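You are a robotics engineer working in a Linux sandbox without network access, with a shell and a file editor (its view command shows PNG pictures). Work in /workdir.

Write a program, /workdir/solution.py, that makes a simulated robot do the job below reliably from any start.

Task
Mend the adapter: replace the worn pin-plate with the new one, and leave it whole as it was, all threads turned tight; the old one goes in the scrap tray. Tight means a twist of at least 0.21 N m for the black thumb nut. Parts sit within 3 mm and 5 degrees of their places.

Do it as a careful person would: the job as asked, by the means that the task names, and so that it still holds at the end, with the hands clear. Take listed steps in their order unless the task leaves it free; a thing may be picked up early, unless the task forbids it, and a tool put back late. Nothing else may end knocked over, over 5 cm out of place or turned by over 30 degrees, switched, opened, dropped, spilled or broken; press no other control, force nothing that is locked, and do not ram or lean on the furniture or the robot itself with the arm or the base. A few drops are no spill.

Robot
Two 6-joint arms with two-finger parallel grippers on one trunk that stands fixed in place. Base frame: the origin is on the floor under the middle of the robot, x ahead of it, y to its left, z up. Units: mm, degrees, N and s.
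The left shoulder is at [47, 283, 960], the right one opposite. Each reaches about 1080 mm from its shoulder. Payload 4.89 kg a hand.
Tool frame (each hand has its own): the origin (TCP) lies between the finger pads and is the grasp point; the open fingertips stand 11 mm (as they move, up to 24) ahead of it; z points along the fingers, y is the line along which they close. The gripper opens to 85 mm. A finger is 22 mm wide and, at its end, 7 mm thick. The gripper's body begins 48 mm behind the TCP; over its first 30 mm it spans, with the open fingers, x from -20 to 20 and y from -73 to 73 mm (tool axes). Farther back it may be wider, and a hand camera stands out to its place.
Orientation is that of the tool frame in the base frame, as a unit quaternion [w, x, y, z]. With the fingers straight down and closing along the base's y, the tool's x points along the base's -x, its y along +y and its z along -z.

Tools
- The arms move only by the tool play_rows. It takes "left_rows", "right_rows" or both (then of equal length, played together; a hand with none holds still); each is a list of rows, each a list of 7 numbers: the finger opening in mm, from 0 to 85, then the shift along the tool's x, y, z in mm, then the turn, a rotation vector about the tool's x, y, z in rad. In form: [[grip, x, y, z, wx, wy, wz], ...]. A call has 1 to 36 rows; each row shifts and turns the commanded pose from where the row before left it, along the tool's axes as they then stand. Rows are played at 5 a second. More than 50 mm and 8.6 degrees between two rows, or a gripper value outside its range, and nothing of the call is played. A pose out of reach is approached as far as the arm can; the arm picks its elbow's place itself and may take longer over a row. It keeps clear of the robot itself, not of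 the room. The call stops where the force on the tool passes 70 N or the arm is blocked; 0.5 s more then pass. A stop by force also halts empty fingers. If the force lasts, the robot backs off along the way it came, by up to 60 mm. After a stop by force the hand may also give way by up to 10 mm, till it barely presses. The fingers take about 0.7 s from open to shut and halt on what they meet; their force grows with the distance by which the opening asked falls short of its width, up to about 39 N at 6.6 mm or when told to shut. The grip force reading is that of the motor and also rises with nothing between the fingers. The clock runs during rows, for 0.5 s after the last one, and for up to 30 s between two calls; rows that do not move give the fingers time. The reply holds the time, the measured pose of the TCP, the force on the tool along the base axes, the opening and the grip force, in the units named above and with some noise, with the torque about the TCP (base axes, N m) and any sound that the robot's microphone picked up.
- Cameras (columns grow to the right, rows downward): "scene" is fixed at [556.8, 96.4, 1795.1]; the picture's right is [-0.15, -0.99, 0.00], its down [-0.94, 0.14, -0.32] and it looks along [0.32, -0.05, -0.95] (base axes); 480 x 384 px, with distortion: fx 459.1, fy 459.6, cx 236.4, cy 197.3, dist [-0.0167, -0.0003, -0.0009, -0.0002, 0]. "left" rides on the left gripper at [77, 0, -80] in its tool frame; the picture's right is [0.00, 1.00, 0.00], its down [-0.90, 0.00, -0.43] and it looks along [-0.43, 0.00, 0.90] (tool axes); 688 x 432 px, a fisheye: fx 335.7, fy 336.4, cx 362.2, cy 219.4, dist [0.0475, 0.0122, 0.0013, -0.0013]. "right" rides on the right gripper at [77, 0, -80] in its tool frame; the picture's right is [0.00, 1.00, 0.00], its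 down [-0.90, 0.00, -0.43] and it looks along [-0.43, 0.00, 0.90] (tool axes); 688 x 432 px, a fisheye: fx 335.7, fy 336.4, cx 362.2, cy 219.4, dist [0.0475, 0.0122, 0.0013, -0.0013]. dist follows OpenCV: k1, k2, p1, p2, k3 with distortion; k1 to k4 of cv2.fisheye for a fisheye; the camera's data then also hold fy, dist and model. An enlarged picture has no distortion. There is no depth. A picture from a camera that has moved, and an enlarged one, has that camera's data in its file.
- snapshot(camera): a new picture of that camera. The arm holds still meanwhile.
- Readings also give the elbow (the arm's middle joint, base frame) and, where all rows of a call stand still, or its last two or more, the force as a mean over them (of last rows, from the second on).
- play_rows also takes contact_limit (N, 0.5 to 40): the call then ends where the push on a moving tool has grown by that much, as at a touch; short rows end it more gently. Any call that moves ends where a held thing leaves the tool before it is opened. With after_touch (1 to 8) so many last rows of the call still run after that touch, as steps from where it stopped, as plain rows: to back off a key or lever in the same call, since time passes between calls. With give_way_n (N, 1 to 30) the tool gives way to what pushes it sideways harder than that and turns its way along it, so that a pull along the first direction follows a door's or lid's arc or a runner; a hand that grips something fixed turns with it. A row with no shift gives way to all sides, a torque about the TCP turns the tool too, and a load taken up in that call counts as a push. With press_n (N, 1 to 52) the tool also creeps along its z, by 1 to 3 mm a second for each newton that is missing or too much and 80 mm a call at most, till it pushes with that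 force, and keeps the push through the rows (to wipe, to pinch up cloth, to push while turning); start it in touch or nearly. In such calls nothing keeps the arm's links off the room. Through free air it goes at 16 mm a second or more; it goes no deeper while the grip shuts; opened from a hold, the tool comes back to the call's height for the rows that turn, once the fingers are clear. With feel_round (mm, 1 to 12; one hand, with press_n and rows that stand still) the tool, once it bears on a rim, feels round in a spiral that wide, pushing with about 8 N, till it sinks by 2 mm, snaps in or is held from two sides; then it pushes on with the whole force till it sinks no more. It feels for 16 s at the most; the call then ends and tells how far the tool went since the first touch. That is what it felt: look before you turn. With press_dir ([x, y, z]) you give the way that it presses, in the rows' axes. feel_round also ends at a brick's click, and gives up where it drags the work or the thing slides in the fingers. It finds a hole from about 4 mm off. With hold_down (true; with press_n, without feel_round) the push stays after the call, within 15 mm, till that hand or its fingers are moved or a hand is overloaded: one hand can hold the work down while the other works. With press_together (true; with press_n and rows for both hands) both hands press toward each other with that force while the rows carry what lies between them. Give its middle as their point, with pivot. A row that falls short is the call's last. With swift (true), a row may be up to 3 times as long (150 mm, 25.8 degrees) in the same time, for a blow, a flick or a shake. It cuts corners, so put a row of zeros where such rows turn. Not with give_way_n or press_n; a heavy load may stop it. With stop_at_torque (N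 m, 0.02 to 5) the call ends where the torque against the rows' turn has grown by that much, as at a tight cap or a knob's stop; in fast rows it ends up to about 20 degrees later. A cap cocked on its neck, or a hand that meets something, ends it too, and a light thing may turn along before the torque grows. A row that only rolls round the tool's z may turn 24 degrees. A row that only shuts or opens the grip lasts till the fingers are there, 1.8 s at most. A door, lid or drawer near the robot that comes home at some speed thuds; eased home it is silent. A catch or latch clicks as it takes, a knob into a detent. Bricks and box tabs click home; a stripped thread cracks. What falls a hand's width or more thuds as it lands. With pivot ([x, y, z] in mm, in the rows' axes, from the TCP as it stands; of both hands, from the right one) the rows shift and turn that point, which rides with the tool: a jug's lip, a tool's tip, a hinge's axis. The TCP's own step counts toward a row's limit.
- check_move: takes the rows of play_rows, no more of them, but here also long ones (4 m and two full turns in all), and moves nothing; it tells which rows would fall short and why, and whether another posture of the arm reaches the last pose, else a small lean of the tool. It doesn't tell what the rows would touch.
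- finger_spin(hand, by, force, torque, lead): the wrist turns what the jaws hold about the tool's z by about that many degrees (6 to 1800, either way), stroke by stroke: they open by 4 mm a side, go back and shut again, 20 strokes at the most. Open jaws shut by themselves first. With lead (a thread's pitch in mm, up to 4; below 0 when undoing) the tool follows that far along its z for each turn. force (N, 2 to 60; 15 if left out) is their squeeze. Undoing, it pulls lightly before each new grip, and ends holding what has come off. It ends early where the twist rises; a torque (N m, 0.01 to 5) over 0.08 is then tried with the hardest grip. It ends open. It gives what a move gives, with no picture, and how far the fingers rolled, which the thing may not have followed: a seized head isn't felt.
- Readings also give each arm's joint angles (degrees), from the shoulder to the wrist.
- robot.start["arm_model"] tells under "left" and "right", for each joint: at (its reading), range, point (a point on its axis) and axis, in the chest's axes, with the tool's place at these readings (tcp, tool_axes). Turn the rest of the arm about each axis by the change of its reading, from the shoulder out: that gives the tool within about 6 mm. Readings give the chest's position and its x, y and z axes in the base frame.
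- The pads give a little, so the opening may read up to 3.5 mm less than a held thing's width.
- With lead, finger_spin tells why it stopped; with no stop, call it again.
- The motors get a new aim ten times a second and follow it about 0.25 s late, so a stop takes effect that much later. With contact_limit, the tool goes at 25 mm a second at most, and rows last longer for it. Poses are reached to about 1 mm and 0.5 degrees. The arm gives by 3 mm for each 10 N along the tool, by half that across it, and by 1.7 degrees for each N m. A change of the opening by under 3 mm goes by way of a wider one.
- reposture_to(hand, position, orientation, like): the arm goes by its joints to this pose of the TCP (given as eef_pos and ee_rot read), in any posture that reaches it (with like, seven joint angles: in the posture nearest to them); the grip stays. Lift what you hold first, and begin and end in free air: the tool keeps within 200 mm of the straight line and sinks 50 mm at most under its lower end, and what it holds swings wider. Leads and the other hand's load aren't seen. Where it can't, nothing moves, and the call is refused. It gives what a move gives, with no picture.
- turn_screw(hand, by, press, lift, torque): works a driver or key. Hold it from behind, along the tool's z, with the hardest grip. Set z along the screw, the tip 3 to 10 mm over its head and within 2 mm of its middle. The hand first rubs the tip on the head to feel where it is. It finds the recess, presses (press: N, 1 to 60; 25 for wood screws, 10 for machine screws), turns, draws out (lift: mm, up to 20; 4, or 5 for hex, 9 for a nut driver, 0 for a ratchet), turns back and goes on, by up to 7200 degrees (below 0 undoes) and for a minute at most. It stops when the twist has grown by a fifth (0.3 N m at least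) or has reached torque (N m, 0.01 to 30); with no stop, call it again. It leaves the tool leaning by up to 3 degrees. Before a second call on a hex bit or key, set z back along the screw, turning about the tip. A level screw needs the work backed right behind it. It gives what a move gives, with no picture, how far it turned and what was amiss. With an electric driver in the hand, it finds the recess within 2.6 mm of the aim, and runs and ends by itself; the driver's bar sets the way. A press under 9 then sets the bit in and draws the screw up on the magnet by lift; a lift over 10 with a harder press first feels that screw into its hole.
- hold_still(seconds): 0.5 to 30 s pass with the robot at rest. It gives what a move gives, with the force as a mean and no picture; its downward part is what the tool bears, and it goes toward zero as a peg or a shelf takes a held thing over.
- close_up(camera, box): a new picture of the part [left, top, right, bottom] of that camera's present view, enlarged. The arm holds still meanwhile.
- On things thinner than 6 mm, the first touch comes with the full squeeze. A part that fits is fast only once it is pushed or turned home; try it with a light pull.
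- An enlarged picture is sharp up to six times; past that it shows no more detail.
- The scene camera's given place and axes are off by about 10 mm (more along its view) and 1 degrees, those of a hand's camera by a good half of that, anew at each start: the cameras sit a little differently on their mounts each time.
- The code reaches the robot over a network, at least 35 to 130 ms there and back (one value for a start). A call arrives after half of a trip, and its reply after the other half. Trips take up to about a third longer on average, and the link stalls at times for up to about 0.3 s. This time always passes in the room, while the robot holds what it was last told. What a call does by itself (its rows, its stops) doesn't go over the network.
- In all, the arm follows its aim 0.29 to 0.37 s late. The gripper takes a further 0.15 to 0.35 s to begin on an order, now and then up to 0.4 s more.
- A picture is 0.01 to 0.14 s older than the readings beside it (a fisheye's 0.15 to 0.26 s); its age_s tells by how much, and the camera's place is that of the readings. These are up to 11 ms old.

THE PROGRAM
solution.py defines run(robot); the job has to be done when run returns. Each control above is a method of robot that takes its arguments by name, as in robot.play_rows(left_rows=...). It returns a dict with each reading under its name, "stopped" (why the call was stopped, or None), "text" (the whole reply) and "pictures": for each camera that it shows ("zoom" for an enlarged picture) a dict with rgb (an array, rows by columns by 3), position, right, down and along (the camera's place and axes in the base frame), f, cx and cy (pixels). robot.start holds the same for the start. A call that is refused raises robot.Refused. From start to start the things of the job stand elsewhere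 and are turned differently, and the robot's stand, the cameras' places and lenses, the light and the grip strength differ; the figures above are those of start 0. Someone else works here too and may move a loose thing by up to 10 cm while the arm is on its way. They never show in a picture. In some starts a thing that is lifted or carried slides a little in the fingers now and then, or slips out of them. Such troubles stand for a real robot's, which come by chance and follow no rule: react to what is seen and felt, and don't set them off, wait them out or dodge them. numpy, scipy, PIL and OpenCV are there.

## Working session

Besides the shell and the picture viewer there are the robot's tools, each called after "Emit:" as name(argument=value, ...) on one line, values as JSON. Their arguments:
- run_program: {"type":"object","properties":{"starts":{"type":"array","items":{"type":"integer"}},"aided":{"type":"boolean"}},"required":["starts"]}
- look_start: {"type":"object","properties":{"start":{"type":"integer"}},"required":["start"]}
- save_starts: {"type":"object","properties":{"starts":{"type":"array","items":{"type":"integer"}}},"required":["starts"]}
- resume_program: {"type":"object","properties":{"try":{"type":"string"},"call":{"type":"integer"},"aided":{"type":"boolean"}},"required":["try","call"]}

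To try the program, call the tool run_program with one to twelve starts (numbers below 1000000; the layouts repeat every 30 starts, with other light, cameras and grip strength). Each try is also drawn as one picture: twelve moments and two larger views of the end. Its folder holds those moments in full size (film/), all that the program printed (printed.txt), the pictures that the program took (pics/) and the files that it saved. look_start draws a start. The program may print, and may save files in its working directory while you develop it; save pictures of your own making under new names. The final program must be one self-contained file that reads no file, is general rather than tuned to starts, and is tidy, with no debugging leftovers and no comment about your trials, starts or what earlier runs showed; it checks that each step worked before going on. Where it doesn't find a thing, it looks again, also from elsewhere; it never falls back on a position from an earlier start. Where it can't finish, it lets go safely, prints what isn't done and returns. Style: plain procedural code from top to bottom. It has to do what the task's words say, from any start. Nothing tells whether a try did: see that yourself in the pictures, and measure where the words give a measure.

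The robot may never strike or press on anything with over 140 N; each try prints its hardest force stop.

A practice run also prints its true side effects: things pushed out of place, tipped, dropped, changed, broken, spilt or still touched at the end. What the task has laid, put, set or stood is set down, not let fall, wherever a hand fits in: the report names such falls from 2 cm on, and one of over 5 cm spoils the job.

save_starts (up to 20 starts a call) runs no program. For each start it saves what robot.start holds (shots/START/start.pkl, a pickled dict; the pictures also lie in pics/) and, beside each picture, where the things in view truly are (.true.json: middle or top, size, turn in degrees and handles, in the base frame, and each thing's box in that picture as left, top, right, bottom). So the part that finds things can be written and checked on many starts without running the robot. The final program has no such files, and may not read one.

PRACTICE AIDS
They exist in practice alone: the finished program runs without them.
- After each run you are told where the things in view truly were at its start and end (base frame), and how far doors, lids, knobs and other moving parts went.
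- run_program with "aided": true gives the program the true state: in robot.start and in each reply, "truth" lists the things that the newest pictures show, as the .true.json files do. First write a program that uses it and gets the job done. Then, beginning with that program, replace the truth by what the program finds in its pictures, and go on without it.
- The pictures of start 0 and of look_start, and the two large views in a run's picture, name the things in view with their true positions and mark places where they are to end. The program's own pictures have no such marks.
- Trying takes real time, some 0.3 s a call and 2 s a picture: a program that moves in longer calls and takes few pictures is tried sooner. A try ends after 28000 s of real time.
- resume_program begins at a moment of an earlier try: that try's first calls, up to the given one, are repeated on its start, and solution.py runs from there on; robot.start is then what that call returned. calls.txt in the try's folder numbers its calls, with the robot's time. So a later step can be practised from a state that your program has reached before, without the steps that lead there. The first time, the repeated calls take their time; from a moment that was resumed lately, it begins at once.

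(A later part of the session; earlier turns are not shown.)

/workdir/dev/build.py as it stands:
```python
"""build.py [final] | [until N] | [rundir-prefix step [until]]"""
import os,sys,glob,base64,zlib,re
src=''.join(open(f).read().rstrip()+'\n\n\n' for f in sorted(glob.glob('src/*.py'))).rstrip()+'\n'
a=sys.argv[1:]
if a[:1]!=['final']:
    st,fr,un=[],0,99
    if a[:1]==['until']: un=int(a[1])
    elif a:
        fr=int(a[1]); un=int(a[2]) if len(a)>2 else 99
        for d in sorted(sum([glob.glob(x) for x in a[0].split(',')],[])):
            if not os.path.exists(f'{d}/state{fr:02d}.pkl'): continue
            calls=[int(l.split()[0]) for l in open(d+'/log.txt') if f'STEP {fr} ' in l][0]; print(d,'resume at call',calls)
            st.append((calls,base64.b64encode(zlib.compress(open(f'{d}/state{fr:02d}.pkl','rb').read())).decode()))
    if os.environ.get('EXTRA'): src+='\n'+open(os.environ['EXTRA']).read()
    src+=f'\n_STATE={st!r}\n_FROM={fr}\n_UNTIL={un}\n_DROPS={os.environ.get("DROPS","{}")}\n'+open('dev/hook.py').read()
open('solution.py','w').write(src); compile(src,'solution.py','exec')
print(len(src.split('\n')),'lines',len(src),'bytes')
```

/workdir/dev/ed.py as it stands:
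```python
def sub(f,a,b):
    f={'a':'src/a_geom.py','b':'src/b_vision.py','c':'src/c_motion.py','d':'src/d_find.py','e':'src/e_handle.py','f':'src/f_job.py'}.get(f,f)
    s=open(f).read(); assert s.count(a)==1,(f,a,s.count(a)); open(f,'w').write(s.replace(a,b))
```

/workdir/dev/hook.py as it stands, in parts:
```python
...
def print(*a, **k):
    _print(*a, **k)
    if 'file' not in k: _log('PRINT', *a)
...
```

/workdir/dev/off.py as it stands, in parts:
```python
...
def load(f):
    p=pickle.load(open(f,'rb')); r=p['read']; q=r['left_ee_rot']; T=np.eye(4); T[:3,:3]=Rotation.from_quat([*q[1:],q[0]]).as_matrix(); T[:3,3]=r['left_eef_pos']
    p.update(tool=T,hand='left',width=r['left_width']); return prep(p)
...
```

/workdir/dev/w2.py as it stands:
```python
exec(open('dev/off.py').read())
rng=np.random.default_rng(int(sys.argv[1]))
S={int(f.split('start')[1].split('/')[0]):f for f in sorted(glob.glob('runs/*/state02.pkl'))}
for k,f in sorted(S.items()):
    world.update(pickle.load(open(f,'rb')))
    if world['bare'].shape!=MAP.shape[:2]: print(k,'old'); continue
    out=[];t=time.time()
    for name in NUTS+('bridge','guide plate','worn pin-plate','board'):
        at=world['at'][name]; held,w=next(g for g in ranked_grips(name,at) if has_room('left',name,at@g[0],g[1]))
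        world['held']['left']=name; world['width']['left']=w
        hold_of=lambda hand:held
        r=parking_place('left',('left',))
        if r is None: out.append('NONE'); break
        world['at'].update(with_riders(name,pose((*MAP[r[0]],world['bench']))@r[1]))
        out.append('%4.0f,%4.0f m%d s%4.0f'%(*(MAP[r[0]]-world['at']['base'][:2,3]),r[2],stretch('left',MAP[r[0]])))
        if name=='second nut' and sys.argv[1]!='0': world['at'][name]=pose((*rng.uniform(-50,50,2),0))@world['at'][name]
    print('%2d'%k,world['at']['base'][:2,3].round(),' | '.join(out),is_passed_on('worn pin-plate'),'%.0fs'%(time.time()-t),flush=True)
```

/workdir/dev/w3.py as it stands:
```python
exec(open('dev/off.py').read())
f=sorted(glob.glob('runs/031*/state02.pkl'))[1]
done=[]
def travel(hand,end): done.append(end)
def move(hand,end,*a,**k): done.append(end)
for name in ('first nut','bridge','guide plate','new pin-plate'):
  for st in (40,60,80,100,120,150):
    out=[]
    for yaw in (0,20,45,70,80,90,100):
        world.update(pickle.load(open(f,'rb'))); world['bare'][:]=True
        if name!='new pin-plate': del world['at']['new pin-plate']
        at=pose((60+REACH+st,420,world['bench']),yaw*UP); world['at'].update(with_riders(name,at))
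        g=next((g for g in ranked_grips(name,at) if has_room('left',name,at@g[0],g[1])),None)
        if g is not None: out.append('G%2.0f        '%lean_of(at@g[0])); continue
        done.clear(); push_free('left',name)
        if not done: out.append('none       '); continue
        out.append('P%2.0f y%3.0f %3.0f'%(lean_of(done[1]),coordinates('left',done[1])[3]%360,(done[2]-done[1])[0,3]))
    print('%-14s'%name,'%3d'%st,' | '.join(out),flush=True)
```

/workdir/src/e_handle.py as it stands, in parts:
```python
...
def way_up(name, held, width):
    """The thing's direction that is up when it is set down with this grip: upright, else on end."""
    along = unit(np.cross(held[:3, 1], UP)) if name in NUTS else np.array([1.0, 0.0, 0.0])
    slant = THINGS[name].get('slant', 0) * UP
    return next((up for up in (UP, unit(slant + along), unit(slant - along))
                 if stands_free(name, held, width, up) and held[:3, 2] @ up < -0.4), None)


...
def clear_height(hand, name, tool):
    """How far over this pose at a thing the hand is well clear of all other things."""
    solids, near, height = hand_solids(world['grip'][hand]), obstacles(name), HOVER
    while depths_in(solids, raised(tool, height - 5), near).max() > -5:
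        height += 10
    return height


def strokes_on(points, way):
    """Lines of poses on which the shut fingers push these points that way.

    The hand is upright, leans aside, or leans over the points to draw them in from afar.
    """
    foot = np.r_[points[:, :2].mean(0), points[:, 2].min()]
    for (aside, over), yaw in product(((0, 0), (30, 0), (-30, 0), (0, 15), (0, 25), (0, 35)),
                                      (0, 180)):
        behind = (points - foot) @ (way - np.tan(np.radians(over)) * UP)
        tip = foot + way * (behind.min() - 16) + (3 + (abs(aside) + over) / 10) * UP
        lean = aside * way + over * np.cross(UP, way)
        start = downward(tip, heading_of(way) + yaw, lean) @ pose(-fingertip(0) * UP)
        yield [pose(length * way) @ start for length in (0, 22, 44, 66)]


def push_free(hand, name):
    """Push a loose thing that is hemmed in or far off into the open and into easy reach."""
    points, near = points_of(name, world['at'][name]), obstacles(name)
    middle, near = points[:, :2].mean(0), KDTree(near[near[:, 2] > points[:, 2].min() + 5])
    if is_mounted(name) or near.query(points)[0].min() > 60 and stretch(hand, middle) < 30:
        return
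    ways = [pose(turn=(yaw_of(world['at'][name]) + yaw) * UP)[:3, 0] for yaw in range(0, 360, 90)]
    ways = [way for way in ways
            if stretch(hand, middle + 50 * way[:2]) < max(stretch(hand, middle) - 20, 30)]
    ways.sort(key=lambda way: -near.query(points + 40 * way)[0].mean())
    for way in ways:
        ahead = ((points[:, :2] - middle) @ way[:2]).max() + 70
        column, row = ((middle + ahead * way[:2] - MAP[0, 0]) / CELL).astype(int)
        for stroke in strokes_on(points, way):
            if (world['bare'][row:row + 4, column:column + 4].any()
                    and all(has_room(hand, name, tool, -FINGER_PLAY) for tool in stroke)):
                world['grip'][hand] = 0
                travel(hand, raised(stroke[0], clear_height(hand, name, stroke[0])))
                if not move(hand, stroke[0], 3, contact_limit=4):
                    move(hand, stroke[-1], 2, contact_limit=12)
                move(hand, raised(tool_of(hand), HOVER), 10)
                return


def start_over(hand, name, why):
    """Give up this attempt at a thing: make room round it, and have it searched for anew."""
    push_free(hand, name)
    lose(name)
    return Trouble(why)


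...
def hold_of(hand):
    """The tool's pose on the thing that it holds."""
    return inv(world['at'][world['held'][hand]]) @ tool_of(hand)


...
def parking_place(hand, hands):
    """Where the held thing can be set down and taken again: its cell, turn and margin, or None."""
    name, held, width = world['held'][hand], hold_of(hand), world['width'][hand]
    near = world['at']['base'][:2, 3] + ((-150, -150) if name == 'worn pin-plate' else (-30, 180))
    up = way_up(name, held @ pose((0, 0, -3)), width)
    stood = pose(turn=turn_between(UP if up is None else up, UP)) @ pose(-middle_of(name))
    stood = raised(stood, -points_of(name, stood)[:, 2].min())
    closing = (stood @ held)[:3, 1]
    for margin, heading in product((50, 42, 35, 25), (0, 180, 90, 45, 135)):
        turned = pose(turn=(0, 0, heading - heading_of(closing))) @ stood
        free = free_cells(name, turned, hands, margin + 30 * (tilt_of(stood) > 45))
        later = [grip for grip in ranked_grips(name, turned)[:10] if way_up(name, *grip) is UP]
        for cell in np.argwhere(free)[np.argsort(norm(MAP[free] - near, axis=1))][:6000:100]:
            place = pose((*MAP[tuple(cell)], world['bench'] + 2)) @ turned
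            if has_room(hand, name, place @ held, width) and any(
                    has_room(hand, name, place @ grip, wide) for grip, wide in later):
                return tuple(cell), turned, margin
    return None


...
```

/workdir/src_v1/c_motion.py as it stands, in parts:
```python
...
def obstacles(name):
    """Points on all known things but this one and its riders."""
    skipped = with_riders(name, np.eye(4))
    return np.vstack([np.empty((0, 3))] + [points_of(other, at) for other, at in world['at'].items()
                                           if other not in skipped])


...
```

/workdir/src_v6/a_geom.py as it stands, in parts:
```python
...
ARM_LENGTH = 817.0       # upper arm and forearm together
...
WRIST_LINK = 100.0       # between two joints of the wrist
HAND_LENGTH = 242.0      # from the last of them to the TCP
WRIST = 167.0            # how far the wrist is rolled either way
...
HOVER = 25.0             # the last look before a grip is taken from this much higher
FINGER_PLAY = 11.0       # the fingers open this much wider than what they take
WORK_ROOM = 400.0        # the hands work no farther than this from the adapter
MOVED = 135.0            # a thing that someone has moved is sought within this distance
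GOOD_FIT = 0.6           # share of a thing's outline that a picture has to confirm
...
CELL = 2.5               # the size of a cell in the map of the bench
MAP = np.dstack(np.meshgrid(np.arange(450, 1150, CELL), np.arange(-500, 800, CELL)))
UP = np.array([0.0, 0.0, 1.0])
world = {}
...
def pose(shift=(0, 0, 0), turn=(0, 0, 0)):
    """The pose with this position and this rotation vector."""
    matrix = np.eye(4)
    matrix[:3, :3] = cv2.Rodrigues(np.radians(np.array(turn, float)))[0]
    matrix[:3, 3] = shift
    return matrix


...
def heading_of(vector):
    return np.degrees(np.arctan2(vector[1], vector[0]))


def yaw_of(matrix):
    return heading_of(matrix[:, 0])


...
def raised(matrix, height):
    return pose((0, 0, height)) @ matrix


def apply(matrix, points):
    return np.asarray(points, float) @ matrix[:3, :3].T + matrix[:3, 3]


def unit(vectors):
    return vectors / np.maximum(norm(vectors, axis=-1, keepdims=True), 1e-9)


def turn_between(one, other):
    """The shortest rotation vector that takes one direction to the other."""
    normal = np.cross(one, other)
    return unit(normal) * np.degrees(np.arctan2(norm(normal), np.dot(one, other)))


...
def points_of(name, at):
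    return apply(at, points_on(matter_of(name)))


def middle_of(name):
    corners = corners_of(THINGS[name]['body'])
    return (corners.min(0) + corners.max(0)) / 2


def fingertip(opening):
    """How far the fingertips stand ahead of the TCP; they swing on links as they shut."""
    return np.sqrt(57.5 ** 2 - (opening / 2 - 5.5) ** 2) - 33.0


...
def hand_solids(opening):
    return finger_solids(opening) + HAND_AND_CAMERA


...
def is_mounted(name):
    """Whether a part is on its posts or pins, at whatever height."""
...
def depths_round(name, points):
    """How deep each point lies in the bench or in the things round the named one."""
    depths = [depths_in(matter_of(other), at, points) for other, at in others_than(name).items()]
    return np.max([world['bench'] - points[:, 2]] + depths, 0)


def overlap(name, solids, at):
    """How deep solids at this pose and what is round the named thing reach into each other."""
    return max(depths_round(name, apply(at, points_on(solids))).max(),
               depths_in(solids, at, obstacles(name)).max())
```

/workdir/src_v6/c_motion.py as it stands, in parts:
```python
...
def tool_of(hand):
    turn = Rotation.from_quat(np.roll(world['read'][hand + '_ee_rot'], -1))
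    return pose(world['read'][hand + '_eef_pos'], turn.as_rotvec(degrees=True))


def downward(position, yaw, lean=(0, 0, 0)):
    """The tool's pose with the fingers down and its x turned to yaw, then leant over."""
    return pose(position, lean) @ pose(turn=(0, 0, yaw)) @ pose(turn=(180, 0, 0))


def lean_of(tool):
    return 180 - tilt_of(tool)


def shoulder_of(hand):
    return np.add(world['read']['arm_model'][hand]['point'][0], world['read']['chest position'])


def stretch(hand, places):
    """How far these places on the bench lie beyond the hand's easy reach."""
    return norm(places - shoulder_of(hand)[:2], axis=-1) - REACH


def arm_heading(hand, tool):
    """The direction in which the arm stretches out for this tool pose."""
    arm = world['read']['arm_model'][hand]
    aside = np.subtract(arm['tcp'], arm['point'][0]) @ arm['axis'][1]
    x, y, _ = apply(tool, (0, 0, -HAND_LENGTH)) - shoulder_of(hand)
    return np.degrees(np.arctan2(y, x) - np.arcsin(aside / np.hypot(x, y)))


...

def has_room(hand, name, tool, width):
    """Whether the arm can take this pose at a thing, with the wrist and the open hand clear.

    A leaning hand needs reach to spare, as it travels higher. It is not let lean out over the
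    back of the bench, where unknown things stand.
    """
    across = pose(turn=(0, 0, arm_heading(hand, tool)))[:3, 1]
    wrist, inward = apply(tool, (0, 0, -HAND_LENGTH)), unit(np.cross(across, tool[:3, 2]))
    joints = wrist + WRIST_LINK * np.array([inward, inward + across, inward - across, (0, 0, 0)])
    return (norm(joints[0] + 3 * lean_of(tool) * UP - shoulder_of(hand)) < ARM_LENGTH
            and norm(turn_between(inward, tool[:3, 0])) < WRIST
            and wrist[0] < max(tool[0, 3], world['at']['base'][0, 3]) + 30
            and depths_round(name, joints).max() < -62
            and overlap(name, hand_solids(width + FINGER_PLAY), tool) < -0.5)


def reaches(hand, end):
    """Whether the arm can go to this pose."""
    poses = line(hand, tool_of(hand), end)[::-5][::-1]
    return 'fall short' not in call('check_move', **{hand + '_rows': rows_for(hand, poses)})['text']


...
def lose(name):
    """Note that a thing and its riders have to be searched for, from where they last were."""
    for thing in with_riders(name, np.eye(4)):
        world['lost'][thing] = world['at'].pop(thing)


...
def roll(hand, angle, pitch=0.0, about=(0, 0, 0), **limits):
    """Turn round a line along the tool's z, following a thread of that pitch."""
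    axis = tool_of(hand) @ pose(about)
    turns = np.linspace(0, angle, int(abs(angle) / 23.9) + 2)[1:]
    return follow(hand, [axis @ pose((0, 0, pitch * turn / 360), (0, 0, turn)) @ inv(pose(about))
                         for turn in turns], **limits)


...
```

```bash
cd /workdir && cat > /tmp/e2.py <<'E'
exec(open('dev/ed.py').read())
s=open('src/e_handle.py').read()
old=s[s.index('def strokes_on'):s.index('def start_over')]
new='''def strokes_on(points, way):
    """Lines of poses on which the shut fingers push these points that way.

    The hand is upright, leans aside, or leans over the points to draw them in from afar.
    """
    foot = np.r_[points[:, :2].mean(0), points[:, 2].min()]
    for (aside, over), yaw in product(((0, 0), (30, 0), (-30, 0), (0, 15), (0, 25)), (0, 180)):
        behind = (points - foot) @ (way - np.tan(np.radians(over)) * UP)
        tip = foot + way * (behind.min() - 16) + (3 + (abs(aside) + over) / 10) * UP
        lean = aside * way + over * np.cross(UP, way)
        start = downward(tip, heading_of(way) + yaw, lean) @ pose(-fingertip(0) * UP)
        yield [pose(length * way) @ start for length in (0, 22, 44, 66)]


def push_free(hand, name):
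    """Push a loose thing away from what hems it in, or draw in one end of it if it is far off."""
    at, near = world['at'][name], obstacles(name)
    points, middle = points_of(name, at), apply(at, middle_of(name))[:2]
    near, far = KDTree(near[near[:, 2] > points[:, 2].min() + 5]), stretch(hand, middle)
    if is_mounted(name) or near.query(points)[0].min() > 60 and far < 40:
        return
    if far > 40:
        lengthwise = points[:, :2] @ at[:2, 0] * np.sign(at[:3, 0] @ (shoulder_of(hand) - at[:3, 3]))
        points = points[lengthwise > lengthwise.max() - 28]
    ways = [pose(turn=(yaw_of(at) + yaw) * UP)[:3, 0] for yaw in range(0, 360, 90)]
    ways = [way for way in ways if stretch(hand, middle + 50 * way[:2]) < max(far - 20, 40)]
    for way in sorted(ways, key=lambda way: -near.query(points + 40 * way)[0].mean()):
        ahead = ((points[:, :2] - middle) @ way[:2]).max() + 70
        column, row = ((middle + ahead * way[:2] - MAP[0, 0]) / CELL).astype(int)
        for stroke in strokes_on(points, way):
            if (world['bare'][row:row + 4, column:column + 4].any()
                    and all(has_room(hand, name, tool, -FINGER_PLAY) for tool in stroke)):
                world['grip'][hand] = 0
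                travel(hand, raised(stroke[0], clear_height(hand, name, stroke[0])))
                if not move(hand, stroke[0], 3, contact_limit=4):
                    move(hand, stroke[-1], 2, contact_limit=12)
                move(hand, raised(tool_of(hand), HOVER), 10)
                return


'''
new=new.replace("lengthwise = points[:, :2] @ at[:2, 0] * np.sign(at[:3, 0] @ (shoulder_of(hand) - at[:3, 3]))\n        points = points[lengthwise > lengthwise.max() - 28]",
"along = points[:, :2] @ at[:2, 0] * np.sign(at[:2, 0] @ (shoulder_of(hand)[:2] - middle))\n        points = points[along > along.max() - 28]")
sub('e',old,new)
s=open('src/c_motion.py').read()
old=s[s.index('def has_room'):s.index('def reaches')]
new='''def clears_side_bench(hand, wrist):
    """Whether the forearm, from its raised elbow to this joint, keeps off the bench at the left."""
    span = wrist - shoulder_of(hand)
    bend = np.sqrt(max(ARM_LENGTH ** 2 - span @ span, 0)) * unit(np.cross(span, np.cross(UP, span)))
    forearm = np.linspace(wrist, wrist + (bend - span) / 2, 12) - world['at']['base'][:3, 3]
    return norm(np.maximum((forearm - SIDE_BENCH) * (1, -1, 1), 0), axis=1).min() > 80


def has_room(hand, name, tool, width):
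    """Whether the arm can take this pose at a thing, with forearm, wrist and open hand clear.

    A leaning hand needs reach to spare, as it travels higher. It is not let lean out over the
    back of the bench, where unknown things stand.
    """
    across = pose(turn=(0, 0, arm_heading(hand, tool)))[:3, 1]
    wrist, inward = apply(tool, (0, 0, -HAND_LENGTH)), unit(np.cross(across, tool[:3, 2]))
    joints = wrist + WRIST_LINK * np.array([inward, inward + across, inward - across, (0, 0, 0)])
    return (norm(joints[0] + 3 * lean_of(tool) * UP - shoulder_of(hand)) < ARM_LENGTH
            and norm(turn_between(inward, tool[:3, 0])) < WRIST
            and wrist[0] < max(tool[0, 3], world['at']['base'][0, 3]) + 30
            and clears_side_bench(hand, joints[1])
            and depths_round(name, joints).max() < -62
            and overlap(name, hand_solids(width + FINGER_PLAY), tool) < -0.5)


'''
sub('c',old,new)
sub('a',"MOVED = 135.0 ","SIDE_BENCH = (-370, 430, 170)   # the near top corner of the bench at the left, from the adapter\nMOVED = 135.0 ")
E
python /tmp/e2.py && awk 'length>100' src/*.py; python dev/w3.py | grep -v nut; cat > dev/w5.py <<'E'
exec(open('dev/off.py').read())
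world.update(pickle.load(open('runs/034_start62/state08.pkl','rb')))
world['at']={'base':world['at']['base']}
for lean in (0,15,25,45,60):
  print('lean',lean)
  for y in (250,300,350,400,450,500,550):
    print(y,''.join('.' if has_room('left','bridge',downward((x,y,world['bench']+3+lean/5),0,(0,-lean,0))@pose((0,0,-fingertip(50)),(0,0,25 if lean>30 else 180)),-11) else 'X' for x in range(620,1100,10)))
E
python dev/w5.py
```

```text
bridge          40 G 0         | G 0         | G 0         | G 0         | G 0         | G 0         | G 0        
bridge          60 G 0         | G 0         | G 0         | G15         | P15 y170 -65 | P15 y180 -66 | P15 y190 -65
bridge          80 G15         | G15         | G15         | G15         | P15 y170 -65 | P25 y180 -66 | P15 y190 -65
bridge         100 G15         | G15         | G15         | P25 y160 -62 | P25 y170 -65 | P25 y180 -66 | P25 y190 -65
bridge         120 G15         | G15         | G15         | P25 y160 -62 | none        | none        | none       
bridge         150 G15         | G15         | G30         | none        | none        | none        | none       
guide plate     40 G 0         | G 0         | G 0         | G 0         | G 0         | G 0         | G 0        
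guide plate     60 G 0         | G 0         | G 0         | G 0         | G15         | P15 y180 -66 | P15 y190 -65
guide plate     80 G 0         | G 0         | G 0         | G15         | P25 y170 -65 | P25 y180 -66 | P25 y190 -65
guide plate    100 G 0         | G 0         | G15         | P25 y160 -62 | P25 y170 -65 | P25 y180 -66 | P25 y190 -65
guide plate    120 G15         | G15         | G15         | P25 y160 -62 | none        | none        | none       
guide plate    150 G15         | G15         | G30         | none        | none        | none        | none       
new pin-plate   40 G 0         | G 0         | G 0         | G 0         | G 0         | G 0         | G 0        
new pin-plate   60 G 0         | G 0         | G 0         | G 0         | G15         | P15 y180 -66 | P15 y190 -65
new pin-plate   80 G 0         | G 0         | G 0         | G15         | P25 y170 -65 | P25 y180 -66 | P25 y190 -65
new pin-plate  100 G 0         | G 0         | G15         | P25 y160 -62 | P25 y170 -65 | P25 y180 -66 | P25 y190 -65
new pin-plate  120 G15         | G15         | G15         | P25 y160 -62 | none        | none        | none       
new pin-plate  150 G15         | G15         | G30         | none        | none        | none        | none       
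lean 0
250 XXXXXXXXXXXXXXXXXXXXXXXXXXXXXXXXXXXXXXXXXXXXXXXX
300 XXXXXXXXXXXXXXXXXXXXXXXXXXXXXXXXXXXXXXXXXXXXXXXX
350 XXXXXXXXXXXXXXXXXXXXXXXXXXXXXXXXXXXXXXXXXXXXXXXX
400 XXXXXXXXXXXXXXXXXXXXXXXXXXXXXXXXXXXXXXXXXXXXXXXX
450 XXXXXXXXXXXXXXXXXXXXXXXXXXXXXXXXXXXXXXXXXXXXXXXX
500 XXXXXXXXXXXXXXXXXXXXXXXXXXXXXXXXXXXXXXXXXXXXXXXX
550 XXXXXXXXXXXXXXXXXXXXXXXXXXXXXXXXXXXXXXXXXXXXXXXX
lean 15
250 XXXXXXXXXXXXXXXXXXXXXXXXXXXXXXXXXXXXXXXXXXXXXXXX
300 XXXXXXXXXXXXXXXXXXXXXXXXXXXXXXXXXXXXXXXXXXXXXXXX
350 XXXXXXXXXXXXXXXXXXXXXXXXXXXXXXXXXXXXXXXXXXXXXXXX
400 XXXXXXXXXXXXXXXXXXXXXXXXXXXXXXXXXXXXXXXXXXXXXXXX
450 XXXXXXXXXXXXXXXXXXXXXXXXXXXXXXXXXXXXXXXXXXXXXXXX
500 XXXXXXXXXXXXXXXXXXXXXXXXXXXXXXXXXXXXXXXXXXXXXXXX
550 XXXXXXXXXXXXXXXXXXXXXXXXXXXXXXXXXXXXXXXXXXXXXXXX
lean 25
250 ............................................XXXX
300 .............................................XXX
350 XXXXXXXXXXXX..................................XX
400 XXXXXXXXXXXXXX................................XX
450 XXXXXXXXXXXXXXX...............................XX
500 XXXXXXXXXXXXXXX...............................XX
550 XXXXXXXXXXXXXXXX.............................XXX
lean 45
250 ...........................................XXXXX
300 ................................................
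350 XXXXXXXXXXXXXXXXXXXXX...........................
400 XXXXXXXXXXXXXXXXXXXXXXXX........................
450 XXXXXXXXXXXXXXXXXXXXXXXXX.......................
500 XXXXXXXXXXXXXXXXXXXXXXXXXX......................
550 XXXXXXXXXXXXXXXXXXXXXXXXXX......................
lean 60
250 XXXXXXXXXXXXXXXXXXXXXXXXXXXXXXXXXXXXXXXXXXXXXXXX
300 XXXXXXXXXXXXXXXXXXXXXXXXXXXXXXXXXXXXXXXXXXXXXXXX
350 XXXXXXXXXXXXXXXXXXXXXXXXXXXXXXXXXXXXXXXXXXXXXXXX
400 XXXXXXXXXXXXXXXXXXXXXXXXXXXXXXXXXXXXXXXXXXXXXXXX
450 XXXXXXXXXXXXXXXXXXXXXXXXXXXXXXXXXXXXXXXXXXXXXXXX
500 XXXXXXXXXXXXXXXXXXXXXXXXXXXXXXXXXXXXXXXXXXXXXXXX
550 XXXXXXXXXXXXXXXXXXXXXXXXXXXXXXXXXXXXXXXXXXXXXXXX
```

```bash
cd /workdir && sed -i 's/fingertip(50)/fingertip(0)/; s/for lean in (0,15,25,45,60)/for lean in (0,15)/' dev/w5.py && python dev/w5.py && python - <<'E'
exec(open('dev/ed.py').read())
sub('e',"""    up = way_up(name, held @ pose((0, 0, -3)), width)
""","""    cost = norm(MAP - near, axis=2) + 3 * np.maximum(stretch(hand, MAP) + 50, 0)
    up = way_up(name, held @ pose((0, 0, -3)), width)
""")
sub('e',"np.argsort(norm(MAP[free] - near, axis=1))","np.argsort(cost[free])")
sub('e','''    """Where the held thing can be set down and taken again: its cell, turn and margin, or None."""
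''','''    """Where the held thing can be set down and taken again: its cell, turn and margin, or None.

    Places well within reach come first, as the thing may be moved while it lies there.
    """
''')
E
sed -i 's/^for k,f in sorted(S.items()):/for k,f in sorted(S.items())[:29]:/' dev/w2.py; python dev/w2.py 0
```

```text
lean 0
250 ..................................XXXXXXXXXXXXXX
300 ...................................XXXXXXXXXXXXX
350 ....................................XXXXXXXXXXXX
400 ....................................XXXXXXXXXXXX
450 ....................................XXXXXXXXXXXX
500 ....................................XXXXXXXXXXXX
550 ...................................XXXXXXXXXXXXX
lean 15
250 .........................................XXXXXXX
300 ..........................................XXXXXX
350 ..........................................XXXXXX
400 XXXXXXXX..................................XXXXXX
450 XXXXXXXX..................................XXXXXX
500 XXXXXXXXX.................................XXXXXX
550 XXXXXXXXX................................XXXXXXX
 0 [885. 105.]  -30, 213 m50 s -63 |  -12, 290 m50 s -52 |  -87, 373 m50 s-125 | -135,  -7 m50 s-103 | -167,-197 m50 s -31 | -172, 373 m50 s-210 True 3s
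 1 [885. 105.]  -47, 165 m50 s -73 |  -80, 240 m50 s-116 | -125, 112 m50 s-136 |  -37, 375 m50 s -75 | -152,-145 m50 s -50 | -167, 265 m50 s-206 True 3s
 2 [835.  55.] -105, 180 m50 s-170 | -102, 260 m50 s-184 | -122,  45 m50 s-138 |  -30, 380 m50 s-120 | -150,-150 m50 s -55 | -130, 360 m50 s-220 True 2s
 3 [835. 155.] -120, 180 m50 s-204 | -120, 260 m50 s-210 |   58, 245 m50 s -32 |  -30, 400 m50 s-108 | -150,-230 m50 s -68 | -130, 360 m50 s-213 True 2s
 4 [835. 105.]  -15, 200 m50 s -96 |  -95, 208 m50 s-176 |  -37, 333 m50 s-127 | -127, 343 m50 s-217 | -150,-150 m50 s -86 |   48, 288 m50 s -42 True 2s
 5 [835. 105.]   25, 237 m50 s -61 | -120, 117 m50 s-181 | -157, 250 m50 s-244 |  -57, 347 m50 s-147 | -150,-150 m50 s -86 |   43, 337 m50 s -47 True 2s
 6 [835.  55.]  -30, 180 m50 s -97 | -110, 180 m50 s-175 | -120,  45 m50 s-136 | -160, 310 m50 s-248 | -150,-150 m50 s -55 |   57, 227 m50 s -21 True 3s
 7 [835. 105.]  -48, 188 m50 s-126 |  -30, 268 m50 s-118 | -125, 180 m50 s-201 | -115, 370 m50 s-203 | -150,-150 m50 s -86 |   37, 350 m50 s -52 True 3s
 8 [835. 105.]  -30, 180 m50 s-108 | -110, 180 m50 s-186 | -120,  45 m50 s-157 | -160, 310 m50 s-250 | -150,-150 m50 s -86 |   57, 180 m50 s -22 True 3s
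 9 [885. 155.]  -30, 180 m50 s -65 | -110, 180 m50 s-145 | -125,  45 m50 s-131 | -138,-145 m50 s -64 | -175, 290 m42 s-214 | -178,-292 m42 s -10 False 4s
10 [835. 205.] -120, 180 m50 s-209 | -120, 260 m50 s-209 |   58, 210 m50 s -33 |  -87, 398 m50 s-154 | -150,-230 m50 s -98 |   13, 365 m50 s -63 True 2s
11 [835. 105.]   38, 192 m50 s -43 |   28, 272 m50 s -61 | -152, 205 m50 s-233 |  -62, 357 m50 s-151 | -150,-150 m50 s -86 | -162,  45 m50 s-196 True 3s
12 [835. 105.]  -97, 140 m50 s-165 |   35, 155 m50 s -40 | -122,   7 m50 s-144 |  -57, 385 m50 s-144 | -150,-183 m50 s -66 |   43, 350 m50 s -47 True 3s
13 [835. 155.]  -30, 180 m50 s-115 | -110, 180 m50 s-194 |  -73, 313 m50 s-161 | -135,  45 m50 s-188 | -150,-150 m50 s-115 |   57, 183 m50 s -28 True 3s
14 [835. 205.]  -30, 180 m50 s-119 | -110, 180 m50 s-199 |  -65, 310 m50 s-149 | -135,  45 m50 s-203 | -150,-150 m50 s-141 | -150, 277 m50 s-237 True 3s
15 [835. 105.]  -73, 192 m50 s-152 |  -53, 270 m50 s-141 | -150, 180 m50 s-225 | -135, -10 m50 s-147 | -150,-200 m50 s -55 | -133, 335 m50 s-222 True 3s
16 [885. 105.]  -30, 180 m50 s -59 |  -47, 257 m50 s -85 | -125, 252 m50 s-162 |  -30, 392 m50 s -66 | -152,-145 m50 s -50 | -142, 395 m50 s-178 True 3s
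17 [835. 155.]  -43, 233 m50 s-132 |   37, 245 m50 s -52 | -120, 273 m50 s-210 |  -30, 368 m50 s-113 | -150,-150 m50 s-115 | -135,  20 m50 s-180 True 3s
18 [885. 105.]  -30, 180 m50 s -59 |  -47, 257 m50 s -85 | -120, 162 m50 s-144 | -135, 352 m50 s-174 | -155,-148 m50 s -51 |  -12, 355 m50 s -52 True 2s
19 [885. 155.]  -28, 255 m50 s -67 | -108, 262 m50 s-147 | -173, 152 m50 s-203 |  -30, 390 m50 s -60 | -150,-150 m50 s -73 | -130, 362 m50 s-163 True 2s
20 [885. 105.]  -50, 170 m50 s -77 |  -57, 250 m50 s -95 | -127, 150 m50 s-148 | -147, 340 m50 s-187 | -152,-145 m50 s -50 |  -22, 347 m50 s -62 True 2s
21 [885. 105.] -105, 138 m50 s-123 | -160, 198 m50 s-190 | -120,   3 m50 s -94 |  -10, 398 m50 s -46 | -165,-185 m50 s -37 | -110, 393 m50 s-146 True 3s
22 [885. 105.]  -30, 180 m50 s -59 | -110, 180 m50 s-137 | -120,  45 m50 s-110 | -140, 315 m50 s-180 | -155,-148 m50 s -51 | -182, 175 m35 s-207 True 3s
23 [885. 105.]  -30, 180 m50 s -59 | -110, 180 m50 s-137 |  -75, 312 m50 s-115 | -135,  45 m50 s-124 | -153,-145 m50 s -50 | -160, 275 m50 s-199 True 3s
24 [885. 105.]  -30, 180 m50 s -59 | -110, 180 m50 s-137 | -120,  45 m50 s-110 | -153,-145 m50 s -50 | -183,  20 m25 s-158 | -168, 400 m42 s-202 True 5s
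26 [885. 105.]  -30, 180 m50 s -59 | -110, 180 m50 s-137 | -122,  45 m50 s-112 | -152,-145 m50 s -50 | -175, 290 m42 s-214 | -100, 255 m25 s-137 False 4s
27 [835. 205.]  -87, 180 m50 s-177 |  -52, 258 m50 s-141 | -165, 180 m50 s-254 |   40, 328 m50 s -42 | -150,-150 m50 s-141 |  -60, 358 m50 s-136 True 3s
28 [885. 105.]  -80, 153 m50 s-102 | -120, 225 m50 s-154 | -158,  95 m50 s-162 |  -98, 360 m50 s-136 | -155,-147 m50 s -51 | -183, 290 m35 s-222 True 3s
29 [835. 105.] -112, 127 m50 s-176 |   38, 267 m50 s -51 |  -37, 357 m50 s-126 | -135,  -8 m50 s-148 | -150,-198 m50 s -57 | -122, 347 m50 s-212 True 2s
```

```bash
cd /workdir && cat > dev/extra4.py <<'E'
_did=set()
_pp=parking_place
def _target(): return 'guide plate' if world['at']['base'][1,3]>180 else 'bridge'
def parking_place(hand,hands):
    name=world['held'][hand]
    if name==_target() and name not in _did:
        turned=pose(turn=(0,0,-heading_of(hold_of(hand)[:3,1])))
        free=free_cells(name,turned,[],22); free&=np.roll(free,-20,1)&np.roll(free,-40,1)&(np.abs(stretch(hand,MAP)+5)<10)
        c=np.argwhere(free)
        if len(c): _did.add('shove'); _did.add(name); return tuple(c[len(c)//2]),turned,-100
    return _pp(hand,hands)
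_fc=free_cells
def free_cells(name,turned,hands,margin):
    return np.ones(MAP.shape[:2],bool) if margin<-50 else _fc(name,turned,hands,margin)
_park=park
def park(hand,name,hands=()):
    _park(hand,name,hands)
    if 'shove' in _did:
        _did.discard('shove'); p=points_of(name,world['at'][name]); m=world['at'][name][:3,3]
        d=92-stretch(hand,m[:2])
        start=downward((p[:,0].min()-18,m[1],world['bench']+5),180,(0,-15,0))@pose(-fingertip(0)*UP)
        world['grip'][hand]=0; travel(hand,raised(start,40)); move(hand,start,3,contact_limit=4); move(hand,pose((d+7,0,0))@start,2,contact_limit=12)
        move(hand,pose((-30,0,0))@tool_of(hand),10); move(hand,raised(tool_of(hand),60),10); lose(name)
E
EXTRA=dev/extra4.py python dev/build.py until 10
```

```text
1738 lines 78403 bytes
```

Emit:
run_program(starts=[3,4,10,16,2], aided=true)

```text
start 3: the program ran to its end; ended at 1203 s after 470 calls; force stops 0; side effects: none; picture: runs/036_start3/film.png
truly, at the start (base frame, mm): pin-plate middle [805.0, 507.0, 751.0], turned -65.0 degrees; white guide plate middle [835.0, 155.0, 811.0], turned -90.0 degrees; green reference board middle [835.0, 155.0, 819.0], turned -90.0 degrees; red hold-down bridge middle [835.0, 155.0, 828.0], turned -90.0 degrees; black thumb nut middle [835.0, 211.0, 852.0], turned -90.0 degrees; black thumb nut middle [835.0, 99.0, 852.0], turned -90.0 degrees; worn pin-plate middle [835.0, 155.0, 801.0], turned -90.0 degrees; scrap tray top [845.0, -155.0, 744.0], turned -90.0 degrees
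truly, at the end (base frame, mm): pin-plate middle [805.0, 507.0, 751.0], turned -65.0 degrees; white guide plate middle [835.0, 155.0, 811.0], turned -90.0 degrees; green reference board middle [835.0, 155.0, 819.0], turned -90.0 degrees; red hold-down bridge middle [993.0, 466.0, 752.0], turned -90.0 degrees; black thumb nut middle [818.0, 285.0, 748.0], turned -63.0 degrees; black thumb nut middle [795.0, 364.0, 748.0], turned -156.0 degrees; worn pin-plate middle [835.0, 155.0, 801.0], turned -90.0 degrees; scrap tray top [845.0, -155.0, 744.0], turned -90.0 degrees
Trying again: the first nut has slipped out of the fingers.
Trying again: the fingers cannot get at the bridge.
Trying again: the fingers cannot get at the bridge.
Trying again: the fingers cannot get at the bridge.
Trying again: the fingers cannot get at the bridge.
Trying again: the fingers cannot get at the bridge.
Trying again: the fingers cannot get at the bridge.
Trying again: the fingers cannot get at the bridge.
Trying again: the fingers cannot get at the bridge.
Trying again: the fingers cannot get at the bridge.
Trying again: the fingers cannot get at the bridge.
Stopped: the bridge is nowhere to be seen. Not done: take off the bridge; take off the guide plate; take off the worn pin-plate; fit the new pin-plate; fit the guide plate; fit the board; fit the bridge; fit the second nut; fit the first nut; pass the worn pin-plate to the other hand; check the adapter; put the worn pin-plate in the scrap tray

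start 4: the program ran to its end; ended at 469 s after 192 calls; force stops 0; side effects: none; picture: runs/036_start4/film.png
truly, at the start (base frame, mm): pin-plate middle [718.0, 218.0, 751.0], turned -173.0 degrees; white guide plate middle [835.0, 105.0, 811.0], turned -90.0 degrees; green reference board middle [835.0, 105.0, 819.0], turned -90.0 degrees; red hold-down bridge middle [835.0, 105.0, 828.0], turned -90.0 degrees; black thumb nut middle [835.0, 161.0, 852.0], turned -90.0 degrees; black thumb nut middle [835.0, 49.0, 852.0], turned -90.0 degrees; worn pin-plate middle [835.0, 105.0, 801.0], turned -90.0 degrees; scrap tray top [845.0, -205.0, 744.0], turned -90.0 degrees
truly, at the end (base frame, mm): pin-plate middle [718.0, 218.0, 751.0], turned -173.0 degrees; white guide plate middle [835.0, 105.0, 811.0], turned -90.0 degrees; green reference board middle [835.0, 105.0, 819.0], turned -90.0 degrees; red hold-down bridge middle [923.0, 351.0, 752.0], turned -85.0 degrees; black thumb nut middle [815.0, 307.0, 748.0], turned -161.0 degrees; black thumb nut middle [735.0, 313.0, 748.0], turned -152.0 degrees; worn pin-plate middle [835.0, 105.0, 801.0], turned -90.0 degrees; scrap tray top [845.0, -205.0, 744.0], turned -90.0 degrees
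Trying again: the fingers cannot get at the bridge.
Stopped: the left arm stopped: stopped in row 3 (left hand): the arm was blocked (forearm on something outside); the commanded pose is now the measured one. Not done: take off the bridge; take off the guide plate; take off the worn pin-plate; fit the new pin-plate; fit the guide plate; fit the board; fit the bridge; fit the second nut; fit the first nut; pass the worn pin-plate to the other hand; check the adapter; put the worn pin-plate in the scrap tray

start 10: the program ran to its end; ended at 834 s after 379 calls; force stops 0; side effects: none; picture: runs/036_start10/film.png
truly, at the start (base frame, mm): pin-plate middle [733.0, 504.0, 751.0], turned 99.0 degrees; white guide plate middle [835.0, 205.0, 811.0], turned -90.0 degrees; green reference board middle [835.0, 205.0, 819.0], turned -90.0 degrees; red hold-down bridge middle [835.0, 205.0, 828.0], turned -90.0 degrees; black thumb nut middle [835.0, 261.0, 852.0], turned -90.0 degrees; black thumb nut middle [835.0, 149.0, 852.0], turned -90.0 degrees; worn pin-plate middle [835.0, 205.0, 801.0], turned -90.0 degrees; scrap tray top [845.0, -105.0, 744.0], turned -90.0 degrees; scrap tray middle [845.0, -105.0, 757.0], turned -90.0 degrees
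truly, at the end (base frame, mm): pin-plate middle [835.0, 205.0, 801.0], turned -90.0 degrees; white guide plate middle [835.0, 205.0, 811.0], turned -90.0 degrees; green reference board middle [835.0, 205.0, 819.0], turned -90.0 degrees; red hold-down bridge middle [835.0, 205.0, 828.0], turned -90.0 degrees; black thumb nut middle [805.0, 385.0, 748.0], turned -168.0 degrees; black thumb nut middle [727.0, 365.0, 748.0], turned -167.0 degrees; worn pin-plate middle [685.0, 57.0, 751.0], turned -90.0 degrees; scrap tray top [845.0, -105.0, 744.0], turned -90.0 degrees; adapter base middle [833.0, 205.0, 798.0], turned -90.0 degrees; adapter leaflet middle [1132.0, 158.0, 873.0], turned -86.0 degrees; scrap tray middle [845.0, -105.0, 757.0], turned -90.0 degrees; carton of heat sleeves middle [1125.0, 525.0, 762.0], turned -88.0 degrees
Trying again: the board has slipped out of the fingers.
Trying again: the fingers cannot get at the guide plate.

start 16: the program ran to its end; ended at 560 s after 227 calls; force stops 0; side effects: none; picture: runs/036_start16/film.png
truly, at the start (base frame, mm): pin-plate middle [780.0, 167.0, 751.0], turned 88.0 degrees; white guide plate middle [885.0, 105.0, 811.0], turned -90.0 degrees; green reference board middle [885.0, 105.0, 819.0], turned -90.0 degrees; red hold-down bridge middle [885.0, 105.0, 828.0], turned -90.0 degrees; black thumb nut middle [885.0, 161.0, 852.0], turned -90.0 degrees; black thumb nut middle [885.0, 49.0, 852.0], turned -90.0 degrees; worn pin-plate middle [885.0, 105.0, 801.0], turned -90.0 degrees; scrap tray top [895.0, -205.0, 744.0], turned -90.0 degrees; white weighing cup middle [410.0, 710.0, 930.0], turned 0.0 degrees
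truly, at the end (base frame, mm): pin-plate middle [780.0, 167.0, 751.0], turned 88.0 degrees; white guide plate middle [885.0, 105.0, 811.0], turned -90.0 degrees; green reference board middle [885.0, 105.0, 819.0], turned -90.0 degrees; red hold-down bridge middle [968.0, 393.0, 752.0], turned -59.0 degrees; black thumb nut middle [855.0, 287.0, 748.0], turned -161.0 degrees; black thumb nut middle [873.0, 366.0, 748.0], turned -165.0 degrees; worn pin-plate middle [885.0, 105.0, 801.0], turned -90.0 degrees; scrap tray top [895.0, -205.0, 744.0], turned -90.0 degrees
Trying again: the fingers cannot get at the bridge.
Stopped: the left arm stopped: stopped in row 28 (left hand): the arm was blocked; the commanded pose is now the measured one. Not done: take off the bridge; take off the guide plate; take off the worn pin-plate; fit the new pin-plate; fit the guide plate; fit the board; fit the bridge; fit the second nut; fit the first nut; pass the worn pin-plate to the other hand; check the adapter; put the worn pin-plate in the scrap tray

start 2: the program ran to its end; ended at 782 s after 341 calls; force stops 0; side effects: none; picture: runs/036_start2/film.png
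truly, at the start (base frame, mm): pin-plate middle [821.0, 242.0, 751.0], turned 88.0 degrees; white guide plate middle [835.0, 55.0, 811.0], turned -90.0 degrees; green reference board middle [835.0, 55.0, 819.0], turned -90.0 degrees; red hold-down bridge middle [835.0, 55.0, 828.0], turned -90.0 degrees; black thumb nut middle [835.0, 111.0, 852.0], turned -90.0 degrees; black thumb nut middle [835.0, -1.0, 852.0], turned -90.0 degrees; worn pin-plate middle [835.0, 55.0, 801.0], turned -90.0 degrees; scrap tray top [845.0, -255.0, 744.0], turned -90.0 degrees; white weighing cup middle [360.0, 660.0, 930.0], turned 0.0 degrees
truly, at the end (base frame, mm): pin-plate middle [835.0, 56.0, 801.0], turned -89.0 degrees; white guide plate middle [835.0, 55.0, 811.0], turned -90.0 degrees; green reference board middle [835.0, 55.0, 819.0], turned -90.0 degrees; red hold-down bridge middle [835.0, 55.0, 828.0], turned -90.0 degrees; black thumb nut middle [731.0, 247.0, 748.0], turned -159.0 degrees; black thumb nut middle [734.0, 324.0, 748.0], turned -149.0 degrees; worn pin-plate middle [684.0, -96.0, 751.0], turned -90.0 degrees; scrap tray top [845.0, -255.0, 744.0], turned -90.0 degrees; adapter base middle [833.0, 55.0, 798.0], turned -90.0 degrees; adapter leaflet middle [1059.0, 18.0, 873.0], turned -81.0 degrees; scrap tray middle [845.0, -255.0, 757.0], turned -90.0 degrees; carton of heat sleeves middle [1125.0, 375.0, 762.0], turned -88.0 degrees
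Trying again: the fingers cannot get at the bridge.
```

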